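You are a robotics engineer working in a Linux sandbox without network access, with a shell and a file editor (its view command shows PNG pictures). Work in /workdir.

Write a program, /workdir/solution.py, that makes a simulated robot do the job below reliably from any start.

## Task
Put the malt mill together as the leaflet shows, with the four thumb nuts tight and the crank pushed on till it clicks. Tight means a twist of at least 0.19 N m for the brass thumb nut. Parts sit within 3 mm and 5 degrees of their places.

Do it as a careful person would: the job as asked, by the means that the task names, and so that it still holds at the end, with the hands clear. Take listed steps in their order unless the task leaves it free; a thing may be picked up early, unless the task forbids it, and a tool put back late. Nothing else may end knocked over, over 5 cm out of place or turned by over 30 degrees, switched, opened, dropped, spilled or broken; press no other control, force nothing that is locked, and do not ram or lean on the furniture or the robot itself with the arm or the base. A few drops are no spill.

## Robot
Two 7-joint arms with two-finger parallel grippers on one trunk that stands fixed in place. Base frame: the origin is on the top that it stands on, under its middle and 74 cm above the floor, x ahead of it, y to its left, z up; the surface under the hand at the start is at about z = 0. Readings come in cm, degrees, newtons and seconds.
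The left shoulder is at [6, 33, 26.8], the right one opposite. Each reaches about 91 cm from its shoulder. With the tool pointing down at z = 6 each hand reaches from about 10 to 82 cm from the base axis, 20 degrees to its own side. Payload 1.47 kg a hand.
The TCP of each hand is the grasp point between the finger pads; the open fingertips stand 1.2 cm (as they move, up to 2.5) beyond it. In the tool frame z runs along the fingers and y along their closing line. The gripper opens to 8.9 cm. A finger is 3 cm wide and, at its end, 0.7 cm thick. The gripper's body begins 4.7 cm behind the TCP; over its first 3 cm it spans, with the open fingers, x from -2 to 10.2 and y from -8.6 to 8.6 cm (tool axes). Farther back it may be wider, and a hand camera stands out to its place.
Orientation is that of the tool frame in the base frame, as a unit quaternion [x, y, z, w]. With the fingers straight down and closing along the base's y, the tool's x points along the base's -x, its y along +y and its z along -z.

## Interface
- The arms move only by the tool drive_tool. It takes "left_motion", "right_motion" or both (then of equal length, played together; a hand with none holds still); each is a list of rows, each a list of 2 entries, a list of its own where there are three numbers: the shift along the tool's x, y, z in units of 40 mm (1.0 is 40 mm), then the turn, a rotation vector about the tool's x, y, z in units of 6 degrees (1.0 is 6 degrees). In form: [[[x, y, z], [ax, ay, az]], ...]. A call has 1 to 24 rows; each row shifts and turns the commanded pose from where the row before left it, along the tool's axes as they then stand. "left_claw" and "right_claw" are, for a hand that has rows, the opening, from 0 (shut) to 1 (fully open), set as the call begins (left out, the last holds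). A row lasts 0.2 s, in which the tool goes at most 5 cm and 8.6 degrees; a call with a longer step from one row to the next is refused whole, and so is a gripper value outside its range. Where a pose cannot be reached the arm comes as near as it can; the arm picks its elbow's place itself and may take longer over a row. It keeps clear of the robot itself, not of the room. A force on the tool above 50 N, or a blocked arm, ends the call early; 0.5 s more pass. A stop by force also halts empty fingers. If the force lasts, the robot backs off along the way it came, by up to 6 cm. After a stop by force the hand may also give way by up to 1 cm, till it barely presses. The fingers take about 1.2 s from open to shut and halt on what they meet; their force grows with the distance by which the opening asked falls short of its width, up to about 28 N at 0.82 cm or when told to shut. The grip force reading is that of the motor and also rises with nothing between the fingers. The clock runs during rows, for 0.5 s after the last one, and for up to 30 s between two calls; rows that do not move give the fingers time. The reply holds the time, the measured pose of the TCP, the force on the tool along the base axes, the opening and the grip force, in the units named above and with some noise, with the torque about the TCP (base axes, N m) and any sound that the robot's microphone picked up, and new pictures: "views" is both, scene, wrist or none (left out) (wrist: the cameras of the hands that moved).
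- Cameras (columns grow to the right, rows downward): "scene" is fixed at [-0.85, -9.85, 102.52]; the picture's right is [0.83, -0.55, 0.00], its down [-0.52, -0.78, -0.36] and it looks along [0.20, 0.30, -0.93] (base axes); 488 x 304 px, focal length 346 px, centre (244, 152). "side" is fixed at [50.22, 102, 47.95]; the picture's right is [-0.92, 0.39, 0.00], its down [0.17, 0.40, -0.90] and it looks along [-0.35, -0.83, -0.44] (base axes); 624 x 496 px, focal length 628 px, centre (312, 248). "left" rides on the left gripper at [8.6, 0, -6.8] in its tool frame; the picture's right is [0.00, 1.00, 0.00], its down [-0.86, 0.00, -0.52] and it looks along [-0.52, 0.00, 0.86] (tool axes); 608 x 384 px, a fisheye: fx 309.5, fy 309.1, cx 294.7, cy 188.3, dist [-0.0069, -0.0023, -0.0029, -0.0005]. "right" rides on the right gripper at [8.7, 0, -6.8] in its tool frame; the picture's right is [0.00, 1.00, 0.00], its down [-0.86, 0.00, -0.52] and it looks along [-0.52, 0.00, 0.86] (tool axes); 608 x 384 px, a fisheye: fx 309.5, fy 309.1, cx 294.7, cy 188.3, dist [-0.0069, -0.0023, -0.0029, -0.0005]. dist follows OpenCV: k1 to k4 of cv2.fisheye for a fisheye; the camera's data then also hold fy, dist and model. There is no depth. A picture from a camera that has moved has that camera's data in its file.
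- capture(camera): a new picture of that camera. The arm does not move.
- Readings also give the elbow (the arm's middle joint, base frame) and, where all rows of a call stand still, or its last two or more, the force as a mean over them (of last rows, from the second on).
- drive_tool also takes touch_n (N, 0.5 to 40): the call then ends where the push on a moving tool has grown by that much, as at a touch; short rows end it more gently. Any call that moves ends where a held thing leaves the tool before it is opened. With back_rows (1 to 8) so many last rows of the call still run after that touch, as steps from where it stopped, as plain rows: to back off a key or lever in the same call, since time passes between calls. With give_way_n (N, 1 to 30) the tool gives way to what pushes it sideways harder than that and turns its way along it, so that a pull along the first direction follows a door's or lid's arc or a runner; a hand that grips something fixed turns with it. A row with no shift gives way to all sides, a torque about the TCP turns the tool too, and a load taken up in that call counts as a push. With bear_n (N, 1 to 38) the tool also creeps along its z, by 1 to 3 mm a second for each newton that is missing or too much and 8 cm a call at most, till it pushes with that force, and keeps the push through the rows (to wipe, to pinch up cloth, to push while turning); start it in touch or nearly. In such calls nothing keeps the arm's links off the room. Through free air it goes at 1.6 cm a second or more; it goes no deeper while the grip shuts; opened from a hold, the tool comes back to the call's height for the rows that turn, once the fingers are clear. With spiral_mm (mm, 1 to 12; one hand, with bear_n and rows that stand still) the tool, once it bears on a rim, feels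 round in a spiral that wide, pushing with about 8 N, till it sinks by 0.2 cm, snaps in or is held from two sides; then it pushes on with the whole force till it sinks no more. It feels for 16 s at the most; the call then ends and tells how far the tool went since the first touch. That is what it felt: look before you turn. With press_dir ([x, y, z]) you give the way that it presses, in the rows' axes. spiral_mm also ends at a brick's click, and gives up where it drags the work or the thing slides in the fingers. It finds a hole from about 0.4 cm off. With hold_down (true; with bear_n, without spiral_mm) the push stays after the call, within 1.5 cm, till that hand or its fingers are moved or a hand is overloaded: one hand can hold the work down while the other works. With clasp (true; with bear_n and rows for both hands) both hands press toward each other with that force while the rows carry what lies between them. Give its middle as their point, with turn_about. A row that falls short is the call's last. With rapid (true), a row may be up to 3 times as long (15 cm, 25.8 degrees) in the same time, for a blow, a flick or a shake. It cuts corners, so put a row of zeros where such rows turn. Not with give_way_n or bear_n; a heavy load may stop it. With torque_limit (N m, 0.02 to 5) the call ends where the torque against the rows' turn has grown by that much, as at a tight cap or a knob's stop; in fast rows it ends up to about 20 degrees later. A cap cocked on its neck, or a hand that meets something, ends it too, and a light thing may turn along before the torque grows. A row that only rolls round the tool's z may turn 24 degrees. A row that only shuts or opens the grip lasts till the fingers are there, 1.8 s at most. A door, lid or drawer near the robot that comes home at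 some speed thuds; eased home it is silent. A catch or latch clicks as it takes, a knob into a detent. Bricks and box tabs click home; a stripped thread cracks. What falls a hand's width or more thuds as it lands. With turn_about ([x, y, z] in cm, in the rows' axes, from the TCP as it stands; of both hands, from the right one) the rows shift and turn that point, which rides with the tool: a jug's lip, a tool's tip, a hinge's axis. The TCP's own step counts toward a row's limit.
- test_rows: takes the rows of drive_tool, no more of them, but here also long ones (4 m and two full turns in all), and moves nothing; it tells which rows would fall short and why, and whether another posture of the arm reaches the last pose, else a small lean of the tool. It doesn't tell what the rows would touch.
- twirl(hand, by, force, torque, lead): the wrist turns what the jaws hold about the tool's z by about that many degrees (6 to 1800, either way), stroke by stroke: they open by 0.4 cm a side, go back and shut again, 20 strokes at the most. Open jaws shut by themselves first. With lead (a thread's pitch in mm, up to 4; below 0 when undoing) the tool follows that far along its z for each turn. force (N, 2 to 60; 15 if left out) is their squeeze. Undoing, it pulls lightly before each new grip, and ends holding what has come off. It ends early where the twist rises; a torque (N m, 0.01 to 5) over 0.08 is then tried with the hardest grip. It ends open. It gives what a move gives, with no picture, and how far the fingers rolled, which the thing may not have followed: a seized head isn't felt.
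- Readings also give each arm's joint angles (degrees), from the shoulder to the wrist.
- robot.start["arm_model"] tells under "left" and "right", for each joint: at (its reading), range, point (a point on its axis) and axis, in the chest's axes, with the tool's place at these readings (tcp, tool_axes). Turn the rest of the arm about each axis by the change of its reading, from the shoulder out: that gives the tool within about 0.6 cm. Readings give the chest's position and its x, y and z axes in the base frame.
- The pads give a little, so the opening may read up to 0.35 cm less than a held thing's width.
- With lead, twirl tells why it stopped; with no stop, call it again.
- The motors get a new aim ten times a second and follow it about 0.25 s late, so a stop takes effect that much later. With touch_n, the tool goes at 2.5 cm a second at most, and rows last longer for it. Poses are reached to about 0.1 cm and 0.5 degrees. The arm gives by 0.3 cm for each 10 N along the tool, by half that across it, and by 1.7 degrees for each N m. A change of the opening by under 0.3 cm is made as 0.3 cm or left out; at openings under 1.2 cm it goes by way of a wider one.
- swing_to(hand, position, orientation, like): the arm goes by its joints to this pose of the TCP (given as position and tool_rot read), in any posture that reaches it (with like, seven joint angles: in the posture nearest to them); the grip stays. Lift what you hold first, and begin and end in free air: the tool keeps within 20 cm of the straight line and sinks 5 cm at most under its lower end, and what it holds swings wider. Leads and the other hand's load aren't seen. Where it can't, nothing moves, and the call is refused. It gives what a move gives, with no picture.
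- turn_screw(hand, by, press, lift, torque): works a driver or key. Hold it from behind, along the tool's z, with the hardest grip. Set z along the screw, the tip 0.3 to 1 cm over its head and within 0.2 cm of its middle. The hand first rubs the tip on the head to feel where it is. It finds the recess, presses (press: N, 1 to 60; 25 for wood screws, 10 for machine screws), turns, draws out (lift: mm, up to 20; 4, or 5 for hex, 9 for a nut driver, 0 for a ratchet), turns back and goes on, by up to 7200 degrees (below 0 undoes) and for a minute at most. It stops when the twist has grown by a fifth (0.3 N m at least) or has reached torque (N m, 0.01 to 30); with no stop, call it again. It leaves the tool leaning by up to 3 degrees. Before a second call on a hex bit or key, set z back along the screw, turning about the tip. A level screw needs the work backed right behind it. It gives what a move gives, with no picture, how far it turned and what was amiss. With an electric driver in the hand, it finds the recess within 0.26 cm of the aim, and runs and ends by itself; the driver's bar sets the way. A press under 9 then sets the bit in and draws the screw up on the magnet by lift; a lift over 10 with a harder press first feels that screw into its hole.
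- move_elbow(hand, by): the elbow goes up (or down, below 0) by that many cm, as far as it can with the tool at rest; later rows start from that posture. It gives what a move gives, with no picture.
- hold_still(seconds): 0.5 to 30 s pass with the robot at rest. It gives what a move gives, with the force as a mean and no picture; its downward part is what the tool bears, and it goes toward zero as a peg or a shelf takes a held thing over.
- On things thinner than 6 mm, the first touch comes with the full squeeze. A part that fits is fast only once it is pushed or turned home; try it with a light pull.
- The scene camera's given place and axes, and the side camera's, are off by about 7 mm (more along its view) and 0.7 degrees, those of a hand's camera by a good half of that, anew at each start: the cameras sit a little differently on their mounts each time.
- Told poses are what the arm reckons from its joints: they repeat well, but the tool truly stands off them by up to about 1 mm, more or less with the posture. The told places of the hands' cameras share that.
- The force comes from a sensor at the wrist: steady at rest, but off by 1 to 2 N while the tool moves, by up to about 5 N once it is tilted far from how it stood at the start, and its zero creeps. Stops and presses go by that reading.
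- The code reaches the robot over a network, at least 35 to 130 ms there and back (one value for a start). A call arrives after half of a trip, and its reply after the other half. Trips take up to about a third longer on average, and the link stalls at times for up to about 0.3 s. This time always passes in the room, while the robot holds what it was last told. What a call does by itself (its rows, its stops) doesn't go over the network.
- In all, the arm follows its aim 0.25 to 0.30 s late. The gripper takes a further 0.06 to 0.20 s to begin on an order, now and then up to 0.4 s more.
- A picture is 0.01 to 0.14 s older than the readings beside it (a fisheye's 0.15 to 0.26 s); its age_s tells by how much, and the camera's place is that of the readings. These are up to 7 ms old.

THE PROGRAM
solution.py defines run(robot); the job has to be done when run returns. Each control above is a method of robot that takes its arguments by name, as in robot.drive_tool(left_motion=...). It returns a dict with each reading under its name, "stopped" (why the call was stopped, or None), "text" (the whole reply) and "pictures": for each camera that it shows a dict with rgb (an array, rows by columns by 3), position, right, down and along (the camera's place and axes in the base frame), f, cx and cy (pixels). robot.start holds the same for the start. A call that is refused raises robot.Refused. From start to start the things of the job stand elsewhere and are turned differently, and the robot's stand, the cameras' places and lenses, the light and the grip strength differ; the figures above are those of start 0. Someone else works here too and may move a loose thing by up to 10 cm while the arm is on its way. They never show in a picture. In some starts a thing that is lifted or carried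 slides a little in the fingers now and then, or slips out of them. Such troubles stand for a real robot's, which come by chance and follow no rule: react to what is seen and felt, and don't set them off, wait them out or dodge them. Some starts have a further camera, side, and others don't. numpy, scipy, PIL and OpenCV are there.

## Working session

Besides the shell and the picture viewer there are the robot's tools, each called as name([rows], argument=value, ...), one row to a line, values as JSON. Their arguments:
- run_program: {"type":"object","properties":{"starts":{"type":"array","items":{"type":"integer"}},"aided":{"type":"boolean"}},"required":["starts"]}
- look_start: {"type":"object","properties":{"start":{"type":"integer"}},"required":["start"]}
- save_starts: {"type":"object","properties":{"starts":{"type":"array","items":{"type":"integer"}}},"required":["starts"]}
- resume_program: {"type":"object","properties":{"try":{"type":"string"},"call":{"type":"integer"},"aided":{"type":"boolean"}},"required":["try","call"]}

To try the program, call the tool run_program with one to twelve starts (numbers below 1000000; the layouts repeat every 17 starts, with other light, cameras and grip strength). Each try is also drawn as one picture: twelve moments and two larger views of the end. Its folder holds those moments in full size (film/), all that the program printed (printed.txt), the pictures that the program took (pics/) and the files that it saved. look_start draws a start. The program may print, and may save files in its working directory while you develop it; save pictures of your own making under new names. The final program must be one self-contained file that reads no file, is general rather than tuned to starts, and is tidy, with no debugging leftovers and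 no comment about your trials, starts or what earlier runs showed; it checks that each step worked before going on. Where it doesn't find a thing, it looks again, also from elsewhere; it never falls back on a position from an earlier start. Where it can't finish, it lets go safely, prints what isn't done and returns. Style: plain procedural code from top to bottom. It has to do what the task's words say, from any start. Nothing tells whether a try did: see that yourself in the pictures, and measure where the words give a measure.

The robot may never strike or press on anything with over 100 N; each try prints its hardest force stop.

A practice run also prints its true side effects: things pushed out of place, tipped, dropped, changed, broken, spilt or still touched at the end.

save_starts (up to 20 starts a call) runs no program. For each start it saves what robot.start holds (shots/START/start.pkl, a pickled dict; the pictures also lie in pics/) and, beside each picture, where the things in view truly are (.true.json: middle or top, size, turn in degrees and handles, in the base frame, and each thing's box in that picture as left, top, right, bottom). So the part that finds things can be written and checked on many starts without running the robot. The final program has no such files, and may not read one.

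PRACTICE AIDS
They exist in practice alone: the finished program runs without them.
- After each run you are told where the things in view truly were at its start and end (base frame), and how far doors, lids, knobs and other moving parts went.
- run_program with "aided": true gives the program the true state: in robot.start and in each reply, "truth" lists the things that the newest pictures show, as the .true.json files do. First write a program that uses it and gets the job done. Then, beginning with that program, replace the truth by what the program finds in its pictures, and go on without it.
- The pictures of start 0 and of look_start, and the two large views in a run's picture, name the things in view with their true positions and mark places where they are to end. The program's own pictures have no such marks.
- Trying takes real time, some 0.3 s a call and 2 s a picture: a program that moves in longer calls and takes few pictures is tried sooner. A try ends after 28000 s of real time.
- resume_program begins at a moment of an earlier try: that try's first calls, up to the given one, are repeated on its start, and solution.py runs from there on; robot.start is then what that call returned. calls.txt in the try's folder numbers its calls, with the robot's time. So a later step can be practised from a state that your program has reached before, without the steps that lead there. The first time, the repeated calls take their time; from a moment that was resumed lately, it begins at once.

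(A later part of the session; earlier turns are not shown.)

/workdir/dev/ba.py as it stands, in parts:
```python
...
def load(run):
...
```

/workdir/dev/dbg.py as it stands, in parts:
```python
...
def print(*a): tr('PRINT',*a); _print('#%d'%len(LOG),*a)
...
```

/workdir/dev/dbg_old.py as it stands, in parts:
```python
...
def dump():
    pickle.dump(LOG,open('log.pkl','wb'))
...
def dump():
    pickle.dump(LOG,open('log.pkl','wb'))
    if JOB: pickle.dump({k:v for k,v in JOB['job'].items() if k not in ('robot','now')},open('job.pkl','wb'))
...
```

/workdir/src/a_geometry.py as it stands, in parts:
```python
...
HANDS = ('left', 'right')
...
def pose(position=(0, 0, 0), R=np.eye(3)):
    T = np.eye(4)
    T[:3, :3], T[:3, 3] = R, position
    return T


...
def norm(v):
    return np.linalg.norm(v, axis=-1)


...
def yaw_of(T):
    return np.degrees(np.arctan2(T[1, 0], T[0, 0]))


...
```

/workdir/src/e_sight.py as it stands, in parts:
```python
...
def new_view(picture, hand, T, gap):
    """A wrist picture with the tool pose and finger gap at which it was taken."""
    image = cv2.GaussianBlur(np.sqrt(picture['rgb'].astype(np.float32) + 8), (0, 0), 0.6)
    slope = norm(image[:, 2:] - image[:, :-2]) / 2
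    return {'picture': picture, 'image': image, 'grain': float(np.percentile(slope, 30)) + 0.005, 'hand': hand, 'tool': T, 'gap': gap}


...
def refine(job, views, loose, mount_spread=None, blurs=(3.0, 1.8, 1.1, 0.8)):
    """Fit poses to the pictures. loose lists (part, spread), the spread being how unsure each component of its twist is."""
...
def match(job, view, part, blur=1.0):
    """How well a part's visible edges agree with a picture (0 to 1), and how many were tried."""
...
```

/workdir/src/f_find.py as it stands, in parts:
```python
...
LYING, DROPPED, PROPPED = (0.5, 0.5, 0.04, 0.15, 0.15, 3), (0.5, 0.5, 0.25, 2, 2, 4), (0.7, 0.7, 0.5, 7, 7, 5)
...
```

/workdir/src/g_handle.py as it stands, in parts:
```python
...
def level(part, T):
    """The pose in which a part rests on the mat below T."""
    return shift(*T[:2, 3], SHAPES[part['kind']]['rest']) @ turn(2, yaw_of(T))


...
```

```bash
cd /workdir; cat src/e_sight.py
```

```text
# ---------------------------------------------------------------- fitting the parts to pictures

MOUNT = shift(8.65, 0, -6.8) @ turn(1, -31.1) @ turn(2, 90)
BINS = 8


def new_view(picture, hand, T, gap):
    """A wrist picture with the tool pose and finger gap at which it was taken."""
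    image = cv2.GaussianBlur(np.sqrt(picture['rgb'].astype(np.float32) + 8), (0, 0), 0.6)
    slope = norm(image[:, 2:] - image[:, :-2]) / 2
    return {'picture': picture, 'image': image, 'grain': float(np.percentile(slope, 30)) + 0.005, 'hand': hand, 'tool': T, 'gap': gap}


def look(job, hand):
    reply = drive(job, hand, [np.zeros(6)], views='wrist')
    return new_view(reply['pictures'][hand], hand, tool(job, hand), gap_of(job, hand))


def camera_of(job, view):
    return view['tool'] @ job['mount'][view['hand']]


def project(job, view, points):
    """Pixel positions of points in the base frame."""
    lens, seen = view['picture'], carry(inv(camera_of(job, view)), points)
    radius = np.hypot(seen[..., 0], seen[..., 1]) + 1e-9
    angle = np.arctan2(radius, seen[..., 2])
    bent = np.where(angle < 1.25, angle * np.polyval([*lens['dist'][::-1], 1], angle ** 2), 9) / radius
    return np.stack([lens['cx'] + lens['f'] * bent * seen[..., 0], lens['cy'] + lens['fy'] * bent * seen[..., 1]], -1)


def in_picture(view, pixels, margin=4):
    rows, columns = view['image'].shape[:2]
    return (abs(pixels[..., 0] - columns / 2) < columns / 2 - margin) & (abs(pixels[..., 1] - rows / 2) < rows / 2 - margin)


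def sample(image, pixels):
    return cv2.remap(image, pixels.astype(np.float32), None, cv2.INTER_LINEAR, borderMode=cv2.BORDER_REPLICATE)


def finger_solids(gap):
    g, tip = gap / 2, fingertip(gap)
    profiles = [[(0, 0.1), (0.85, 0.1), (0.85, -1.2), (0, -1.2)], [(0, -0.9), (1.4, -0.9), (1.4, -4.2), (0, -4.2)],
                [(-0.3, -3.9), (1.7, -3.9), (4.8, -6.9), (4.8, -12), (-0.9, -12)]]
    return np.array([hull([(x, s * (g + y), tip + z) for x in both(1.6) for y, z in profile]) for profile in profiles for s in SIDES])


def place_in(view, part):
    """Where a part is when a picture is taken."""
    if part.get('on'):
        return place_in(view, part['on']) @ part['seat']
    return view['tool'] @ part['in hand'] if part.get('hand') == view['hand'] else part['pose']


def screens(job, view):
    """All that can stand between a camera and what it looks at."""
    return np.concatenate([moved(view['tool'], finger_solids(view['gap'])), POSTS]
                          + [moved(place_in(view, part), SHAPES[part['kind']]['solids']) for part in job['parts']
                             if part.get('hand') in (None, view['hand']) and not part.get('lost')])


def outline(job, view, part, solids):
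    """The visible edge points of a part and of what is mounted on it, their pixels and their normals in the picture."""
    members = [part] + [other for other in job['parts'] if other.get('on') is part]
    edges = np.concatenate([moved_edges(place_in(view, member), SHAPES[member['kind']]['edges']) for member in members])
    eye = camera_of(job, view)[:3, 3]
    across = np.cross(edges[:, 3:6], unit(edges[:, :3] - eye))
    points = edges[:, :3] + edges[:, 6:] * unit(across)
    pixels = project(job, view, points)
    keep = in_picture(view, pixels) & (norm(across) > 0.3)
    keep[keep] = ~hidden(solids, eye, points[keep])
    tangent = unit(project(job, view, points[keep] + 0.01 * edges[keep, 3:6]) - pixels[keep])
    return points[keep], pixels[keep], tangent[:, ::-1] * (1, -1)


def edges_near(view, pixels, normals, reach):
    """Along each normal, the offsets of the picture's edges and how clear each is (0 to 1)."""
    steps = np.arange(-reach - 2, reach + 3.0)
    line_of = pixels[:, None] + steps[:, None] * normals[:, None]
    tangent = (normals[:, ::-1] * (-1, 1))[:, None]
    before, middle, after = [sample(view['image'], line_of + k * tangent) for k in (-1.3, 0, 1.3)]
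    profile = (before + middle + after) / 3
    slope = norm(profile[:, 2:] - profile[:, :-2]) / 2
    aslant = norm(after - before)[:, 2:-2] / 2.6
    left, peak, right = slope[:, :-2], slope[:, 1:-1], slope[:, 2:]
    strongest = cv2.dilate(slope, np.ones((1, 7), np.uint8))[:, 1:-1]
    real = (peak > left) & (peak >= right) & (peak > 0.35 * strongest) & (peak > 1.3 * aslant)
    offsets = steps[2:-2] + np.where(real, 0.5 * (right - left) / np.maximum(2 * peak - left - right, 1e-6), 0)
    return offsets, real * peak ** 2 / (peak ** 2 + (3 * view['grain']) ** 2)


def lever(T, points, pull):
    """How far points move along the given pulls for each component of a twist of the pose T."""
    local = pull @ T[:3, :3]
    return np.c_[local, np.radians(np.cross(carry(inv(T), points), local))]


def pivot_of(part):
    """The frame in which a part's pose is unsure: its own, or the finger pads' while it is held."""
    return inv(part['in hand']) @ shift(z=1.7) if part.get('hand') else np.eye(4)


def refine(job, views, loose, mount_spread=None, blurs=(3.0, 1.8, 1.1, 0.8)):
    """Fit poses to the pictures. loose lists (part, spread), the spread being how unsure each component of its twist is."""
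    unknowns = [(part, 'in hand' if part.get('hand') else 'pose', pivot_of(part), spread) for part, spread in loose]
    if mount_spread is not None:
        unknowns += [(job['mount'], hand, np.eye(4), mount_spread) for hand in HANDS]
    priors = [holder[key] for holder, key, _, _ in unknowns]
    stiffness = np.concatenate([unknown[3] for unknown in unknowns]).astype(float) ** -2
    strain = np.zeros(len(stiffness))
    for blur in blurs:
        found = []
        for view in views:
            solids = screens(job, view)
            for k, (part, _) in enumerate(loose):
                points, pixels, normals = outline(job, view, part, solids)
                if len(points) < 8:
                    continue
                pull = ((project(job, view, points[:, None] + 0.01 * np.eye(3)) - pixels[:, None]) * normals[:, None]).sum(-1) / 0.01
                J = np.zeros((len(points), len(unknowns), 6))
                J[:, k] = lever(place_in(view, part) @ unknowns[k][2], points, pull)
                if mount_spread is not None:
                    J[:, len(loose) + HANDS.index(view['hand'])] = -lever(camera_of(job, view), points, pull)
                found.append((J.reshape(len(points), -1), *edges_near(view, pixels, normals, int(2.5 * blur) + 2)))
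        if not found:
            return
        J, offsets, clear = [np.concatenate(column) for column in zip(*found)]
        step = np.zeros(len(strain))
        for _ in range(5):
            likely = clear * np.exp(-0.5 * ((offsets - (J @ step)[:, None]) / blur) ** 2)
            total = likely.sum(1) + 1e-9
            weighted = J.T * total / (total + 0.3) / (1.5 * blur) ** 2
            step = np.linalg.solve(weighted @ J + np.diag(stiffness), weighted @ ((likely * offsets).sum(1) / total) - stiffness * strain)
        strain += step
        for (holder, key, pivot, _), prior, change in zip(unknowns, priors, strain.reshape(-1, 6)):
            holder[key] = prior @ pivot @ twist(change) @ inv(pivot)


def match(job, view, part, blur=1.0):
    """How well a part's visible edges agree with a picture (0 to 1), and how many were tried."""
    _, pixels, normals = outline(job, view, part, screens(job, view))
    if len(pixels) < 8:
        return 0.0, 0
    offsets, clear = edges_near(view, pixels, normals, int(3 * blur) + 1)
    return (clear * np.exp(-0.5 * (offsets / blur) ** 2)).max(1).mean(), len(pixels)


def edge_maps(image, grain):
    """For each of BINS directions of the normal, measured from the first axis, how clear an edge each pixel is."""
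    down, across = np.gradient(image, axis=(0, 1))
    dd, da, aa = (down * down).sum(-1), (down * across).sum(-1), (across * across).sum(-1)
    angles = np.arange(BINS) * np.pi / BINS
    slopes = [np.sqrt(np.maximum(dd * c * c + 2 * da * c * s + aa * s * s, 0)) for c, s in zip(np.cos(angles), np.sin(angles))]
    return [(np.maximum(slopes[k] - slopes[k - BINS // 2], 0) / (slopes[k] + 4 * grain)).astype(np.float32) for k in range(BINS)]


def combinations(*ranges):
    return np.stack(np.meshgrid(*ranges), -1).reshape(-1, len(ranges)).astype(float)


def edge_scores(job, view, outlines, normals):
    """Roughly how well each of many outlines, all with about these normals, lies on the edges of a picture."""
    if 'edges' not in view:
        view['edges'] = np.array([cv2.GaussianBlur(cv2.dilate(layer, np.ones((3, 3))), (0, 0), 1.5)
                                  for layer in edge_maps(view['image'], view['grain'])])
    pixels = project(job, view, outlines).round().astype(int)
    inside, bins = in_picture(view, pixels), np.round(np.arctan2(*normals.T) * BINS / np.pi).astype(int) % BINS
    return (view['edges'][bins, pixels[..., 1] * inside, pixels[..., 0] * inside] * inside).sum(1) / max(len(bins), 1)


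def search(job, view, part, spread, twists):
    """Fit a part to a picture from where it is thought to be and from the likeliest of many twists; gives the match."""
    key, pivot = 'in hand' if part.get('hand') else 'pose', pivot_of(part)
    prior, origin = part[key], place_in(view, part) @ pivot
    points, _, normals = outline(job, view, part, screens(job, view))
    starts = [np.zeros(6)]
    if len(points) >= 8:
        scores = []
        for some in np.array_split(twists, len(twists) // 1000 + 1):
            turned = carry(inv(origin), points) @ Rotation.from_rotvec(-some[:, 3:], degrees=True).as_matrix()
            scores.append(edge_scores(job, view, carry(origin, turned + some[:, None, :3]), normals))
        scores = np.concatenate(scores)
        for _ in range(4):
            starts.append(twists[scores.argmax()])
            scores[norm((twists - starts[-1]) / (0.35, 0.35, 0.35, 7, 7, 7)) < 1] = 0
    fits = []
    for start in starts:
        part[key] = prior @ pivot @ twist(start) @ inv(pivot)
        refine(job, [view], [(part, spread)])
        score, count = match(job, view, part)
        fits.append(((score - 0.3 - 0.03 * start.any()) * count, score, part[key]))
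    _, score, part[key] = max(fits, key=lambda fit: fit[0])
    return score
```

```bash
cd /workdir; cat dev/lib.py | head -60; grep -h twisted runs/040_start*/trace.txt | awk '{print $4}' | sort | uniq -c; grep -n "^LYING\|^FAIR_MATCH\|def level" -A3 src/*.py | head -30
```

```text
import glob,pickle,sys,time,json
for f in sorted(glob.glob('/workdir/src/*.py')): exec(compile(open(f).read(),f,'exec'))
np.set_printoptions(precision=3,suppress=True,linewidth=170)
def views_of(run):
    V=[]
    for k,e in enumerate(pickle.load(open(run+'/log.pkl','rb'))):
        for h,p in e['reply']['pictures'].items():
            if h in HANDS:
                n=e['now']; v=new_view(p,h,pose(n[h+'_position'],Rotation.from_quat(n[h+'_tool_rot']).as_matrix()),n[h+'_finger_gap']); v['n']=k+1; v['log']=e; V.append(v)
    return V
def truth_parts(things):
    out=[]
    for t in things:
        T=shift(*t['centre'][:2])@turn(2,t['yaw']); n=t['name']
        if 'frame' in n: out.append(dict(kind='frame',pose=T))
        elif 'bearing block' in n: out.append(dict(kind='block',pose=T))
        elif 'bearing bar' in n: out.append(dict(kind='bar',pose=T))
        elif 'thumb nut' in n: out.append(dict(kind='nut',pose=T))
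        elif 'hopper' in n: out.append(dict(kind='hopper',pose=T))
        elif 'cradle' in n: out.append(dict(kind='cradle',pose=T))
        elif 'idler' in n: out.append(dict(kind='idler',pose=T@turn(2,90)@shift(z=2.2)))
        elif 'drive roller' in n: out.append(dict(kind='drive',pose=T@turn(2,90)@shift(-1.2,0,2.2)))
        elif 'crank' in n: out.append(dict(kind='crank',pose=T@shift(-3.7,4.6,1.2)@turn(2,-90)))
        elif 'leaflet' in n: out.append(dict(kind='leaflet',pose=T@turn(2,90)@shift(-9.65)))
    return out
def truth_of(s): return truth_parts(pickle.load(open('/workdir/dev/truth.pkl','rb'))[s%17])
def survey_run(s): return glob.glob(f'/workdir/runs/0[01][09]_start{s}')[0]
def overlay(job,view,parts=None,s=2,crop=None,gamma=0.7):
    im=cv2.resize(view['picture']['rgb'][...,::-1],None,fx=s,fy=s,interpolation=cv2.INTER_CUBIC); im=(255*(im/255.)**gamma).astype(np.uint8)
    S=screens(job,view); al=[]
    for part in parts or [p for p in job['parts'] if not p.get('on') and p.get('hand') in (None,view['hand'])]:
        _,px,n=outline(job,view,part,S)
        if len(px)<2: continue
        o,c=edges_near(view,px,n,3); q=(c*np.exp(-0.5*o**2)).max(1); al.append(px)
        for p,g in zip(px,q): cv2.circle(im,tuple(np.round(((p+0.5)*s-0.5)*16).astype(int)),14,(0,255,0) if g>0.4 else (0,0,255),-1,cv2.LINE_AA,4)
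    if crop and al:
        al=np.concatenate(al); a=((al.min(0)-crop)*s).clip(0).astype(int); b=((al.max(0)+crop)*s).astype(int); im=im[a[1]:b[1],a[0]:b[0]]
    return im[::-1,::-1].copy()
def sheet(ims,n,name='/workdir/v/a.png'):
    h=max(i.shape[0] for i in ims); w=max(i.shape[1] for i in ims); R=(len(ims)+n-1)//n
    M=np.zeros((R*h,n*w,3),np.uint8)
    for k,i in enumerate(ims): M[k//n*h:k//n*h+i.shape[0],k%n*w:k%n*w+i.shape[1]]=i
    cv2.imwrite(name,M)

def topview(job,title='',k=4.6):
    im=np.full((int(80*k),int(112*k),3),235,np.uint8); P=lambda p: np.round(np.c_[(74-p[:,1])*k,(70-p[:,0])*k]).astype(np.int32)
    col=dict(frame=(0,120,200),nut=(0,170,220),block=(0,90,160),bar=(0,0,0),crank=(0,0,220),hopper=(120,120,120),cradle=(100,160,200),leaflet=(200,100,0),idler=(150,80,80),drive=(200,0,150))
    for c,r in (((6,33),6.5),((6,-33),6.5),((0,0),4.8)): cv2.circle(im,tuple(map(int,P(np.array([c]))[0])),int(r*k),(90,90,90),-1)
    if 'mat end' in job: cv2.polylines(im,[P(np.array([[-10,job['mat end']],[70,job['mat end']]]))],False,(0,150,0),1)
    for p in job['parts']:
        T=held_pose(job,p) if p.get('hand') else pose_of(p)
        for q in P(carry(T,SHAPES[p['kind']]['edges'][:,:3])): cv2.circle(im,tuple(map(int,q)),1,col[p['kind']],-1)
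        if p['kind']=='frame': cv2.polylines(im,[P(carry(T,[(0,0,0),(20,0,0)]))],False,(0,0,255),1)
    for h in HANDS:
        if 'now' in job: cv2.polylines(im,[P(forward(h,joints(job,h))[0])],False,(0,160,0),2)
    cv2.putText(im,title,(5,18),0,0.6,(0,0,0),2); cv2.rectangle(im,(0,0),im.shape[1::-1],(0,0,0),1); return im

_LIGHT={}
def light(run):
    if run not in _LIGHT: _LIGHT[run]=pickle.load(open(f'/workdir/runs/{run}/light.pkl','rb'))
      1 0.01
      5 0.02
      8 0.03
      4 0.04
      1 0.32
      2 0.34
      9 0.35
      6 0.36
     15 0.37
      5 0.38
      2 0.39
      3 0.40
      2 0.42
      3 0.43
src/f_find.py:83:def level_maps(job, views, area, height):
src/f_find.py-84-    """Edge and colour maps of a level, averaged over the pictures in which each cell is in sight."""
src/f_find.py-85-    points, sums, count = grid(area, height, CELL), {}, 0
src/f_find.py-86-    coarse = points[2::4, 2::4]
--
src/f_find.py:129:LYING, DROPPED, PROPPED = (0.5, 0.5, 0.04, 0.15, 0.15, 3), (0.5, 0.5, 0.25, 2, 2, 4), (0.7, 0.7, 0.5, 7, 7, 5)
src/f_find.py-130-LIFTS = (0, 0.9, 1.9)
src/f_find.py-131-TUMBLES = np.random.default_rng(0).uniform(-1, 1, (12000, 6)) * (2, 2, 1.5, 22, 22, 15)
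src/f_find.py-132-
--
src/g_handle.py:6:FAIR_MATCH = 0.4
src/g_handle.py-7-HANDY_SPOT = (30, -10)
src/g_handle.py-8-CRANKS, RIMMED = ('crank', 'overturned crank'), ('tipped nut', 'nut on its rim')
src/g_handle.py-9-HALF_TURNS = [turn(2, 0), turn(2, 180)]
--
src/g_handle.py:122:def level(part, T):
src/g_handle.py-123-    """The pose in which a part rests on the mat below T."""
src/g_handle.py-124-    return shift(*T[:2, 3], SHAPES[part['kind']]['rest']) @ turn(2, yaw_of(T))
src/g_handle.py-125-
```

```bash
cd /workdir; cat src/g_handle.py
```

```text
# ---------------------------------------------------------------- taking and carrying

WIDTH = {'frame': 1.6, 'block': 1.6, 'bar': 1.6, 'idler': 3.0, 'drive': 3.0, 'nut': 2.6, 'hopper': 0.3, 'crank': 2.4}
WIDTH.update({kind: way_up[3] for kind, way_up in FALLEN.items()})
OPENING, HOVER = 1.1, 7.0
FAIR_MATCH = 0.4
HANDY_SPOT = (30, -10)
CRANKS, RIMMED = ('crank', 'overturned crank'), ('tipped nut', 'nut on its rim')
HALF_TURNS = [turn(2, 0), turn(2, 180)]
ALL_TURNS = [turn(2, yaw) for yaw in range(0, 360, 30)]


def grip(kind, point, yaw, pitch=0):
    """The tool pose, in a part's frame, that has the middle of the fingertips at this point."""
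    return shift(*point) @ turn(2, yaw) @ DOWN @ turn(1, pitch) @ shift(z=-fingertip(WIDTH[kind]))


def lookalikes(kind):
    """The turns after which a lying part looks the same, each with a penalty."""
    if kind in ROLLERS:
        return [(S @ turn(0, lean), abs(lean) / 2) for S in HALF_TURNS[:1 + (kind == 'idler')] for lean in (0, -14, 14)]
    if kind in RIMMED:
        return [(FALLEN[kind][1] @ turn(2, lean) @ inv(FALLEN[kind][1]), abs(lean) / 3) for lean in (0, -18, 18)]
    turns = ALL_TURNS if kind in ('nut', 'overturned nut') else HALF_TURNS if kind in ('block', 'bar', 'hopper') else HALF_TURNS[:1]
    return [(S, 0) for S in turns]


def fingertip_height(kind, T):
    """The height of the lowest corner of the fingertips at a tool pose."""
    return carry(T, [(x, 0, fingertip(WIDTH[kind])) for x in both(1.5)])[:, 2].min()


def slanted_grips(kind):
    """The grips on a fallen part at every slant, moved along the fingertips' edge until they clear the mat."""
    _, tilt, spot, width, _ = FALLEN[kind]
    points = np.unique([carry(tilt @ S, spot).round(3) for S in HALF_TURNS], axis=0)
    grips = []
    for point, yaw, pitch in itertools.product(points[points[:, 2] > points[:, 2].max() - 1], (0, 180), range(-75, 76, 15)):
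        hold = grip(kind, point, yaw, pitch) @ shift(z=0.25)
        aside = max(0.3 - SHAPES[kind]['rest'] - fingertip_height(kind, hold), 0) / (hold[2, 0] + 1e-9)
        hold = hold @ shift(x=aside)
        if abs(aside) < 1.3 and distance_to(SHAPES[kind]['solids'], carry(hold, gripper_balls(width + OPENING)[:, :3])).min() > 0.45:
            grips.append((hold, abs(pitch) / 8))
    return grips


def nut_grips(kind):
    """The grips on a nut at many slants, each as deep as the mat allows. A shallow one may squeeze it out."""
    grips, yaws = [], range(0, 360, 30) if kind in RIMMED else (0, 15)
    for yaw, pitch, aside in itertools.product(yaws, (-40, -30, -22, -15, 0, 15, 30, 45, 60), (0, -0.5, 0.5, -1, 1)):
        hold = grip(kind, SHAPES[kind]['balls'][0, :3], yaw, pitch) @ shift(x=aside)
        depth = min((SHAPES[kind]['rest'] + fingertip_height(kind, hold) - 0.1) / -hold[2, 2], 0.7)
        if depth > -0.2:
            grips.append((hold @ shift(z=depth), abs(pitch) / 5 + abs(wrap(yaw, 180)) / 15 + 4 * abs(aside) + 20 * max(0.4 - depth, 0)))
    return grips


def tab_grips(kind):
    """The grips from above on the tabs of a hopper that has tipped over."""
    spots = [shift(x, y, 0.12) @ turn(2, side) @ turn(1, 90) for x, y, side in ((6.9, 0.6, 90), (-6.9, 0.6, 90), (-5.4, 0, 180))]
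    holds = [FALLEN[kind][1] @ spot @ grip(kind, (0, 0, 0), yaw) for spot in spots for yaw in (90, 270)]
    return [(hold, 5) for hold in holds if hold[2, 2] < -0.7]


def grips_of(kind, exact):
    """The (grip, penalty) choices for a part. Unless it has to sit exactly, it may be taken steeply aslant or off the middle."""
    slants = [(pitch, 0.45 + 1.4 * abs(np.sin(np.radians(pitch)))) for pitch in (0, -15, 15, -30, 30, -45, 45)]
    rest, handle = SHAPES[kind]['rest'], CRANK_THROW if kind == 'crank' else -CRANK_THROW
    if kind == 'nut' and exact:
        return [(grip(kind, (0, 0, 0.45), 0), 0)]
    if kind in ('nut', 'overturned nut', *RIMMED) and not exact:
        return nut_grips(kind)
    if kind in ('block', 'bar'):
        return [(grip(kind, (0, y, z), 90, pitch), abs(pitch) / 3 + 3 * abs(y))
                for pitch, z in slants[:7 if kind == 'block' else 5] for y in (0, -2.5, 2.5, -4.5, 4.5)[:3 if exact else 5]]
    if kind in CRANKS + ROLLERS and not exact:
        points = [(6, handle)] if kind in CRANKS else [(x, 0) for x in (0, -2.5, 2.5)]
        return [(grip(kind, (x, y, z + 0.15 - rest), yaw, pitch), abs(pitch) / 3 + 3 * abs(x - points[0][0]))
                for pitch, z in slants for x, y in points for yaw in (0, 180)]
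    if kind in CRANKS:
        return [(grip(kind, (6.5, handle, -0.55), yaw, pitch), 0) for yaw, pitch in ((180, -15), (0, 25))]
    if kind in FALLEN:
        return slanted_grips(kind) + (tab_grips(kind) if kind in ('hopper on its side', 'hopper on end') and not exact else [])
    points, yaws = {'frame': ([(PLATE_X * side, 0, PLATE_TOP - 3.6) for side in SIDES], (90, 270)),
                    'idler': ([(0, 0, -0.9)], [0]), 'drive': ([(0, 0, -0.7)], (0, 180)),
                    'hopper': ([(0, 6.3, 8.55)], (0, 180))}[kind]
    return [(grip(kind, point, yaw), 0) for point in points for yaw in yaws]


def plan_move(job, part, grips, ways, limit=60, direct=False):
    """The best hand, grip and way to take a part and bring it to a place, or None. Grips that were tried before cost more.

    A way lists the part's poses from free air to its place. The arm swings to its beginning, or glides there if direct."""
    kind, solids = part['kind'], obstacles(job, [part])
    fingers, best, arrivals = gripper_balls(WIDTH[kind] + OPENING), {'cost': limit}, {}
    choices = [(penalty + extra, hold, part['pose'] @ S) for hold, penalty in grips for S, extra in lookalikes(kind)]
    for penalty, hold, lying in sorted(choices, key=lambda choice: choice[0]):
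        approach = [lying @ hold @ shift(z=-back) for back in np.linspace(HOVER, 0, 5)]
        room = tool_room(solids, approach, fingers)
        open_ways = ways(lying, hold) if room > 0.2 and penalty < best['cost'] else []
        for hand in HANDS if open_ways else ():
            tries = sum(hand == used and (np.array(apart(T, approach[-1])) < (1.5, 10)).all() for used, T in part['tried grips'])
            burden, parked = penalty + 10 * max(1 - room, 0) + 8 * tries, PARK[OTHER[hand]]
            posture, cost = best_posture(job, hand, [approach[0], approach[-1]], fingers, parked)
            for way in open_ways if burden + cost < best['cost'] else ():
                poses = [T @ hold for T in way]
                if direct:
                    posture, cost = best_posture(job, hand, [approach[0], approach[-1]] + poses, fingers, parked)
                    goal, effort = None, 0 if tool_room(solids, poses, fingers) > 0.2 else np.inf
                else:
                    key = (hand, np.round(poses[-1], 2).tobytes())
                    if key not in arrivals:
                        free = tool_room(solids, poses[:1], fingers) > 0.5 and tool_room(solids, poses, fingers) > 0.05
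                        arrivals[key] = best_posture(job, hand, poses, fingers, parked) if free else (None, np.inf)
                    goal, effort = arrivals[key]
                if burden + cost + effort < best['cost']:
                    best = {'cost': burden + cost + effort, 'hand': hand, 'grip': hold, 'lying': lying,
                            'from': posture, 'way': way, 'to': goal}
    return best if 'hand' in best else None


def level(part, T):
    """The pose in which a part rests on the mat below T."""
    return shift(*T[:2, 3], SHAPES[part['kind']]['rest']) @ turn(2, yaw_of(T))


def is_gripped(job, hand, part):
    width = WIDTH[part['kind']]
    slack = 1.2 if part['kind'] in RIMMED else 0.45
    return -min(slack, 0.6 * width) < gap_of(job, hand) - width < slack


def check_grip(job, part):
    if not is_gripped(job, part['hand'], part):
        raise Stuck(f"the {part['kind']} has slipped out of the fingers")


def take(job, part, plan):
    """Bring the open fingers round a part, guided by two pictures, and grip it."""
    hand, kind, views = plan['hand'], part['kind'], []
    part['tried grips'].append((hand, plan['lying'] @ plan['grip']))
    park(job, OTHER[hand])
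    set_gap(job, hand, WIDTH[kind] + OPENING)
    travel(job, hand, plan['from'])
    part['pose'] = plan['lying']
    for back in (2.5, 0):
        views.append(look(job, hand))
        refine(job, views, [(part, part['spread'])])
        if match(job, views[-1], part)[0] < FAIR_MATCH:
            lose(part)
            raise Stuck(f'the {kind} is not where it was')
        T = part['pose'] @ plan['grip']
        if (back and not can_reach(job, hand, T)) or not glide(job, hand, T @ shift(z=-back), step=0.5, touch_n=6):
            raise Stuck(f'the fingers cannot get round the {kind}')
    set_gap(job, hand, 0)
    if not is_gripped(job, hand, part):
        lose(part)
        raise Stuck(f'the {kind} is not between the fingers')
    part.update({'hand': hand, 'in hand': inv(plan['grip']), 'taken from': plan['from']})


def bring(job, part, T, **options):
    """Glide a held part to a pose; tells whether it got there."""
    arrived = glide(job, part['hand'], T @ inv(part['in hand']), **options)
    check_grip(job, part)
    return arrived


def held_pose(job, part):
    return tool(job, part['hand']) @ part['in hand']


def lift_and_carry(job, part, posture):
    bring(job, part, tool(job, part['hand']) @ shift(z=-HOVER) @ part['in hand'])
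    travel(job, part['hand'], posture)


def let_go(job, part):
    """Open the fingers and draw them back."""
    hand = part['hand']
    part.update(pose=held_pose(job, part), hand=None)
    set_gap(job, hand, WIDTH[part['kind']] + OPENING)
    glide(job, hand, tool(job, hand) @ shift(z=-HOVER))


def set_down(job, part, T):
    """Lower a held part to where it is to lie, and let go."""
    bring(job, part, T, step=0.4, touch_n=15)
    let_go(job, part)
    part['pose'] = T


# ---------------------------------------------------------------- making room

def footprint(kind):
    """Points on the outline of a part, seen from above."""
    edges = SHAPES[kind]['edges']
    corners = np.concatenate([edges[:, :2] + edges[:, 6:] * d for d in ((1, 0), (0, 1))])
    corners = corners[ConvexHull(corners).vertices]
    return np.concatenate([np.linspace(a, b, int(norm(b - a)) + 2) for a, b in zip(corners, np.roll(corners, 1, 0))]) @ np.eye(2, 3)


def is_tall(kind):
    return bool(SHAPES[kind]['edges'][:, 2].max() + SHAPES[kind]['rest'] > 5)


def spacing(kind, poses, other_kind, other_pose):
    """The gap, seen from above, between a part at each of the poses and another part."""
    sides = ConvexHull(footprint(other_kind)[:, :2]).equations
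    relative = inv(other_pose) @ poses
    points = np.concatenate([footprint(kind) * share for share in (1, 0.7, 0.4, 0.1)])
    seen = np.einsum('nij,pj->npi', relative[:, :2, :3], points) + relative[:, None, :2, 3]
    return (seen @ sides[:, :2].T + sides[:, 2]).max(-1).min(-1)


def places(xs, ys, yaws, z=0.0):
    return np.array([shift(x, y, z) @ turn(2, yaw) for x in xs for y in ys for yaw in yaws])


def free_places(job, part, kind, ease, shun=None):
    """New places on the mat, near ones and then handy ones, for a part that lies as this kind. ease scales the room left round it."""
    here = part['pose']
    poses = places(np.arange(16, 47, 1.5), np.arange(-34, job['mat end'] - 3, 1.5),
                   yaw_of(here) + np.arange(0, 360, 45), SHAPES[kind]['rest'])
    centres, yaws = poses[:, :2, 3], np.degrees(np.arctan2(poses[:, 1, 0], poses[:, 0, 0]))

    def change_from(T):
        return norm(centres - T[:2, 3]) + abs(wrap(yaws - yaw_of(T))) / 15 * (kind != 'nut')

    good = (norm(centres - SHOULDER['left'][:2]) > 23) & (norm(centres - SHOULDER['right'][:2]) > 27)
    good &= np.any([(norm(centres - shoulder[:2]) < 64) & (norm(here[:3, 3] - shoulder) < 82) for shoulder in SHOULDER.values()], 0)
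    good &= (poses[:, 1, :3] @ footprint(kind).T).max(1) + centres[:, 1] < job['mat end'] + (2 if kind == 'hopper' else -3)
    others = [(other['kind'], other['pose'], other is shun) for other in lying_parts(job, part)] + [('frame', job['work place'], False)]
    others += [('hopper', job['work place'] @ shift(15, -SEAT_Y), False)] * is_tall(kind)
    for other_kind, T, shunned in others:
        need = 6 if is_tall(kind) or is_tall(other_kind) else 3.5
        good[good] = spacing(kind, poses[good], other_kind, T) > need * (ease + 0.6 * shunned)
    for T in part['tried places'] + [here] * (kind == part['kind']):
        good &= change_from(T) > 5
    chosen = []
    for cost in [change_from(here) + norm(centres - here[:2, 3])] * 8 + [norm(centres - HANDY_SPOT)] * 6:
        if good.any():
            chosen.append(poses[good][cost[good].argmin()])
            good &= change_from(chosen[-1]) > 5
    return chosen


def low_way(job, part, lying, goal):
    """The lowest level way on which a part can be carried to a place, turning on its second half."""
    solids, balls = obstacles(job, [part]), SHAPES[part['kind']]['balls']
    change = untwist(goal @ inv(part['pose']))[5]
    for rise in (1.2, 3, 5):
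        way = [pose(lying[:3, 3] + (goal - part['pose'])[:3, 3] * min(2 * share, 1) + (0, 0, rise),
                    rot(2, change * max(1.5 * share - 0.5, 0)) @ lying[:3, :3]) for share in np.linspace(0, 1, 13)]
        if tool_room(solids, way, balls) > 0.6:
            return [way + [shift(z=-rise) @ way[-1]]]
    return []


def plan_relocation(job, part, goals, limit=60):
    """A plan to set a part down at one of the goals, carried low if it can be."""
    grips = grips_of(part['kind'], exact=False)
    for goal in goals:
        plan = plan_move(job, part, grips, lambda lying, _: low_way(job, part, lying, goal), limit, direct=True)
        if not plan and part['kind'] != 'frame':
            plan = plan_move(job, part, grips, lambda lying, _: [[shift(z=z) @ goal @ inv(part['pose']) @ lying for z in (6, 0)]], limit)
        if plan:
            return plan
    return None


def plan_turning(job, part):
    """A plan to lay a fallen part down one step nearer to upright, or None."""
    kind = part['kind']
    name, tilt, _, _, following = FALLEN[kind]
    turns = [(FALLEN[following][1] if following in FALLEN else np.eye(4)) @ S @ inv(tilt) for S in HALF_TURNS[:1 + (name != 'nut')]]
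    goals = [T @ change for T in free_places(job, part, following, 1.5) or free_places(job, part, following, 1) for change in turns]

    def ways(_, hold):
        falls = [max(0.2 - fingertip_height(kind, goal @ hold), 0) for goal in goals]
        return [[shift(z=fall + z) @ goal for z in (5, 0)] for goal, fall in zip(goals, falls) if fall < 1.3 and (goal @ hold)[2, 2] < -0.2]

    return plan_move(job, part, grips_of(kind, exact=True), ways, 90)


def relocate(job, part, plan):
    """Carry out a plan that ends on the mat, and see how the part lies there."""
    turned = abs(plan['way'][-1][2, 2] - plan['lying'][2, 2]) > 0.2
    take(job, part, plan)
    if plan['to'] is not None:
        lift_and_carry(job, part, plan['to'])
    for T in plan['way'][:-1]:
        if not bring(job, part, T):
            raise Stuck(f"the {part['kind']} was stopped on its way")
    set_down(job, part, plan['way'][-1])
    if not turned:
        view = look(job, plan['hand'])
        refine(job, [view], [(part, LYING)], blurs=(6, 4, 3, 1.8, 1.1))
    if turned or match(job, view, part)[0] < FAIR_MATCH:
        lose(part)
        seek(job)


def can_take(job, part, exact, limit=45):
    return bool(plan_move(job, part, grips_of(part['kind'], exact), lambda lying, _: [[lying]], limit, direct=True))


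def hemmed_in(job, T):
    """The loose parts that the mill would stand on, or that could not be taken beside it, if it were built at T."""
    mill = np.array([*SHAPES['frame']['solids'], box(both(7.3), both(6.2), (PLATE_TOP, STUD_TOP)),
                     box((-9, SHAFT_END), both(2.1), both(0.5, AXIS_Z))])
    later = dict(job, room=np.concatenate([job['room'], moved(T, mill)]), parts=[part for part in job['parts'] if part['kind'] in FIXTURES])
    gaps = [(part, spacing('frame', T[None], part['kind'], part['pose'])[0]) for part in lying_parts(job, job['frame'])
            if part['kind'] not in FIXTURES + ROLLERS]
    return [part for part, gap in gaps if gap < 1.2 or (gap < 9 and not can_take(later, part, exact=part['kind'] in CRANKS))]


def choose_work_place(job):
    """Where the mill is easy to build: in reach of both arms, with room for the tools and the fewest parts in the way."""
    frame, column = job['frame'], SHOULDER['left'][:2]
    poses = np.concatenate([places(np.arange(24, 36), np.arange(8, 27), range(-90, -41, 6)), [frame['pose']]])
    yaws = np.degrees(np.arctan2(poses[:, 1, 0], poses[:, 0, 0]))
    off = np.c_[poses[:, :2, 3] - (29, 15), wrap(yaws + 60) / 5]
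    cost = norm(off) + 5 * np.maximum(abs(off) - (6, 12, 7), 0).sum(1)
    cost[-1] -= 10
    for x, y, room in [(x, y, 20.5) for x in both(PLATE_X) for y in both(STUD_Y)] + [(0, -23, 16)]:
        cost += 12 * np.maximum(room - norm((poses @ (x, y, 0, 1))[:, :2] - column), 0)
    for part in lying_parts(job, frame):
        gap = spacing('frame', poses, part['kind'], part['pose'])
        if part['kind'] == 'leaflet':
            cost += 20 * np.maximum(8 - distance_to(solids_of(part), (poses @ (22, 6, 16, 1))[:, :3])[:, 0], 0)
        cost += 30 * np.maximum(2.5 - gap, 0) if part['kind'] in FIXTURES + ROLLERS else 6 * (gap < 1.2) + np.clip(4.5 - gap, 0, 3)
    stuck = [part for part in lying_parts(job, frame) if part['kind'] not in FIXTURES and not can_take(job, part, exact=False)]
    rated = []
    while len(rated) < 30 and cost.min() < min(rated, default=[np.inf])[0]:
        k = cost.argmin()
        rated.append((cost[k] + sum(8 + 50 * any(part is other for other in stuck) for part in hemmed_in(job, poses[k])), k))
        cost[norm(off - off[k]) < 1.6] = np.inf
    return poses[min(rated)[1]]


def clear_away(job, part, suits=lambda T: True, shun=None, depth=2):
    """Move a part to a free place, if possible one that suits. If it cannot be taken, move one of its neighbours instead."""
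    for ease, choosy in ((1, True), (0.4, True), (1, False)) if can_take(job, part, exact=False, limit=60) else ():
        plan = plan_relocation(job, part, (T for T in free_places(job, part, part['kind'], ease, shun) if not choosy or suits(T)))
        if plan:
            part['tried places'].append(part['pose'])
            return relocate(job, part, plan)
    movable = [other for other in lying_parts(job, part) if other['kind'] not in FIXTURES + ROLLERS + ('frame',) and other is not shun]
    gaps = [spacing(part['kind'], part['pose'][None], other['kind'], other['pose'])[0] - 4 * is_tall(other['kind']) for other in movable]
    if not depth or min(gaps, default=9) > 3:
        lose(part)
        raise Stuck(f"the {part['kind']} cannot be taken where it lies")
    clear_away(job, movable[np.argmin(gaps)], shun=part, depth=depth - 1)


def plan_fitting(job, name, ways):
    """A part of this name and a plan to bring it along one of the ways; first it is set upright or freed if need be."""
    def is_ready(part):
        return part['kind'] in (name, *CRANKS)

    def plan_from(part, T):
        here, part['pose'] = part['pose'], T
        plan = plan_move(job, part, grips_of(part['kind'], exact=True), lambda *_: ways, 80) if is_ready(part) else plan_turning(job, part)
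        part['pose'] = here
        return plan

    for _ in range(6):
        loose = [part for part in lying_parts(job, None) if part['name'] == name]
        if not loose:
            raise Stuck(f'no {name} is in sight')
        plans = [(part, plan_from(part, part['pose'])) for part in list(filter(is_ready, loose)) or loose]
        part, plan = min(plans, key=lambda choice: choice[1]['cost'] if choice[1] else np.inf)
        if not plan:
            clear_away(job, part, lambda T: plan_from(part, T))
        elif is_ready(part):
            return part, plan
        else:
            relocate(job, part, plan)
    raise Stuck(f'no {name} can be brought to the mill')


def set_up_frame(job):
    """Stand the frame on the work place, with its label towards the robot."""
    frame = job['frame']
    goal = job['work place'] = choose_work_place(job)
    for _ in range(8):
        in_the_way = hemmed_in(job, goal)
        if in_the_way:
            clear_away(job, in_the_way[0])
        elif (np.array(apart(frame['pose'], goal)) < (1, 4)).all():
            return
        else:
            plan = plan_relocation(job, frame, [goal], 99)
            if not plan:
                raise Stuck('the frame cannot be moved')
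            relocate(job, frame, plan)
    raise Stuck('the work place cannot be cleared')
```

```bash
cd /workdir; du -sh runs/040_start261/log.pkl; ls runs/03[25]*/log.pkl runs/040*/log.pkl | wc -l; cat > dev/s9.py <<'E'
exec(open('/workdir/dev/lib.py').read())
import re,copy
def variants(job,view,before):
    f=job['frame']; out=[]
    for spread,blurs in ((LYING,(5,3,1.8,1.1,0.8)),(LYING,(1.8,1.1,0.8)),((0.1,0.1,0.04,0.15,0.15,0.4),(3,1.8,1.1,0.8))):
        f['pose']=before; refine(job,[view],[(f,spread)],blurs=blurs); out.append((*match(job,view,f),f['pose']))
    return out
R=[]
for run in sys.argv[2:]:
    L=pickle.load(open(run+'/log.pkl','rb'))
    rows=[l.split() for l in open(run+'/trace.txt') if 'match sight_frame' in l]
    for r in rows:
        n=int(r[0]); e=L[n-1]; nxt=L[n]['job'] if n<len(L) else None
        if nxt is None or not e['reply']['pictures']: continue
        h,p=[(h,p) for h,p in e['reply']['pictures'].items() if h in HANDS][0]; now=e['now']
        view=new_view(p,h,pose(now[h+'_position'],Rotation.from_quat(now[h+'_tool_rot']).as_matrix()),now[h+'_finger_gap'])
        job=dict(nxt,now=now); held=[q['kind'] for q in job['parts'] if q.get('hand')]
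        before=level(job['frame'],e['job']['frame']['pose'])
        R.append(dict(run=run,n=n,held=held[0] if held else '-',before=before,v=variants(job,view,before)))
pickle.dump(R,open(sys.argv[1],'wb'))
E
A=$(ls -d runs/040_start*; ls -d runs/035_start25[6-9]); B=$(ls -d runs/032_start*; ls -d runs/035_start26*); (OMP_NUM_THREADS=1 timeout 550 python3 dev/s9.py /tmp/s9a.pkl $A &  OMP_NUM_THREADS=1 timeout 550 python3 dev/s9.py /tmp/s9b.pkl $B; wait)
```

```text
77M	runs/040_start261/log.pkl
28
```

```bash
cd /workdir; cat > dev/s10.py <<'E'
exec(open('/workdir/dev/lib.py').read())
R=pickle.load(open('/tmp/s9a.pkl','rb'))+pickle.load(open('/tmp/s9b.pkl','rb'))
from collections import defaultdict
ref={}
for run in {r['run'] for r in R}:
    P=np.array([[*r['v'][0][2][:2,3],yaw_of(r['v'][0][2])] for r in R if r['run']==run and r['held'] in('nut','-')]); ref[run]=np.median(P,0)
E=defaultdict(list)
for r in R:
    err=[np.r_[norm(v[2][:2,3]-ref[r['run']][:2]),abs(yaw_of(v[2])-ref[r['run']][2])] for v in r['v']]
    best=int(r['v'][1][0]>r['v'][0][0])
    E[r['held']].append(err+[err[best]])
    if err[0][1]>0.9 or err[0][0]>0.35 or (err[best][1]>0.9): print(r['run'],r['n'],r['held'],*['| %.2f %d %s'%(v[0],v[1],e.round(2)) for v,e in zip(r['v'],err)])
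for k,v in E.items():
    v=np.array(v); print(k,len(v),'rms',np.sqrt((v**2).mean(0)).round(2).tolist(),'max',v.max(0).round(2).tolist())
E
python3 dev/s10.py
```

```text
runs/040_start261 115 block | 0.79 264 [0.11 1.19] | 0.79 264 [0.11 1.18] | 0.79 264 [0.11 1.19]
runs/040_start261 117 block | 0.80 273 [0.07 1.26] | 0.80 273 [0.07 1.26] | 0.80 273 [0.07 1.26]
runs/040_start261 136 block | 0.80 498 [0.15 1.35] | 0.80 498 [0.15 1.35] | 0.80 498 [0.15 1.35]
runs/040_start261 138 block | 0.77 492 [0.18 1.41] | 0.77 492 [0.18 1.41] | 0.77 492 [0.18 1.41]
runs/040_start261 157 idler | 0.69 495 [0.15 1.39] | 0.69 495 [0.15 1.39] | 0.69 495 [0.15 1.39]
runs/040_start261 159 idler | 0.74 441 [0.09 1.58] | 0.74 441 [0.09 1.58] | 0.74 441 [0.09 1.58]
runs/040_start261 178 drive | 0.65 682 [0.04 1.39] | 0.65 682 [0.04 1.37] | 0.65 682 [0.05 1.38]
runs/040_start261 180 drive | 0.64 529 [0.05 1.36] | 0.64 529 [0.05 1.36] | 0.64 529 [0.05 1.36]
runs/040_start261 200 bar | 0.66 580 [0.11 1.44] | 0.66 580 [0.11 1.45] | 0.66 579 [0.1  1.45]
runs/040_start261 202 bar | 0.63 607 [0.11 1.42] | 0.63 607 [0.11 1.42] | 0.63 607 [0.11 1.42]
runs/040_start261 228 bar | 0.65 676 [0.14 1.24] | 0.66 676 [0.14 1.25] | 0.65 676 [0.14 1.26]
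runs/040_start261 230 bar | 0.63 674 [0.16 1.25] | 0.63 673 [0.17 1.26] | 0.63 674 [0.16 1.23]
runs/040_start261 254 nut | 0.57 903 [0.08 1.46] | 0.57 903 [0.08 1.45] | 0.58 903 [0.08 1.44]
runs/040_start261 256 nut | 0.61 824 [0.13 1.51] | 0.61 824 [0.13 1.51] | 0.61 824 [0.13 1.5 ]
runs/040_start273 552 crank | 0.70 217 [0.24 1.19] | 0.69 179 [0.22 0.36] | 0.68 179 [0.19 0.4 ]
runs/035_start257 88 block | 0.83 285 [0.24 1.09] | 0.83 285 [0.24 1.09] | 0.83 285 [0.23 1.1 ]
runs/035_start257 90 block | 0.83 298 [0.21 1.3 ] | 0.83 298 [0.21 1.3 ] | 0.83 298 [0.22 1.28]
runs/035_start257 109 block | 0.75 537 [0.17 0.98] | 0.75 537 [0.17 0.99] | 0.75 537 [0.17 1.01]
runs/035_start257 111 block | 0.73 511 [0.16 0.99] | 0.73 511 [0.16 0.99] | 0.73 511 [0.16 0.99]
runs/035_start257 591 crank | 0.79 216 [0.14 1.38] | 0.79 168 [0.15 0.65] | 0.78 168 [0.07 0.53]
runs/035_start258 726 hopper | 0.59 200 [0.17 1.7 ] | 0.72 227 [0.08 0.54] | 0.72 227 [0.08 0.48]
runs/035_start258 728 hopper | 0.65 243 [0.21 1.86] | 0.64 243 [0.21 1.85] | 0.64 244 [0.21 1.86]
runs/035_start258 756 crank | 0.70 233 [0.22 1.04] | 0.70 233 [0.23 1.05] | 0.68 185 [0.14 0.01]
runs/032_start236 654 crank | 0.64 195 [0.4  1.72] | 0.69 209 [0.1 0. ] | 0.68 213 [0.13 0.1 ]
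runs/032_start240 670 crank | 0.76 208 [0.21 1.95] | 0.75 159 [0.06 0.63] | 0.75 158 [0.03 0.4 ]
runs/032_start241 645 hopper | 0.73 392 [0.11 0.97] | 0.73 391 [0.11 0.97] | 0.73 391 [0.11 0.88]
runs/032_start241 664 crank | 0.76 237 [0.49 0.35] | 0.76 237 [0.49 0.35] | 0.74 235 [0.07 0.51]
runs/032_start241 668 crank | 0.60 185 [0.37 0.18] | 0.60 194 [0.34 0.27] | 0.62 191 [0.28 0.25]
runs/035_start260 741 hopper | 0.55 252 [0.21 2.46] | 0.70 240 [0.07 0.03] | 0.70 237 [0.08 0.04]
block 107 rms [[0.09, 0.41], [0.09, 0.41], [0.09, 0.41], [0.09, 0.41]] max [[0.24, 1.41], [0.24, 1.41], [0.23, 1.41], [0.24, 1.41]]
idler 55 rms [[0.09, 0.36], [0.08, 0.36], [0.08, 0.36], [0.08, 0.36]] max [[0.2, 1.58], [0.17, 1.58], [0.17, 1.58], [0.2, 1.58]]
drive 53 rms [[0.12, 0.36], [0.12, 0.36], [0.12, 0.36], [0.12, 0.36]] max [[0.27, 1.39], [0.27, 1.37], [0.27, 1.38], [0.27, 1.39]]
bar 104 rms [[0.08, 0.31], [0.08, 0.31], [0.08, 0.31], [0.08, 0.31]] max [[0.16, 1.44], [0.17, 1.45], [0.16, 1.45], [0.17, 1.45]]
nut 209 rms [[0.11, 0.21], [0.11, 0.21], [0.1, 0.21], [0.11, 0.21]] max [[0.33, 1.51], [0.61, 1.51], [0.33, 1.5], [0.33, 1.51]]
- 104 rms [[0.09, 0.14], [0.09, 0.14], [0.08, 0.13], [0.09, 0.14]] max [[0.22, 0.39], [0.22, 0.39], [0.2, 0.39], [0.22, 0.39]]
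hopper 58 rms [[0.1, 0.55], [0.11, 0.67], [0.11, 0.64], [0.1, 0.39]] max [[0.21, 2.46], [0.41, 4.09], [0.4, 3.69], [0.21, 1.86]]
crank 60 rms [[0.22, 0.51], [0.22, 0.39], [0.18, 0.36], [0.22, 0.43]] max [[0.49, 1.95], [0.49, 1.19], [0.34, 1.39], [0.49, 1.95]]
```

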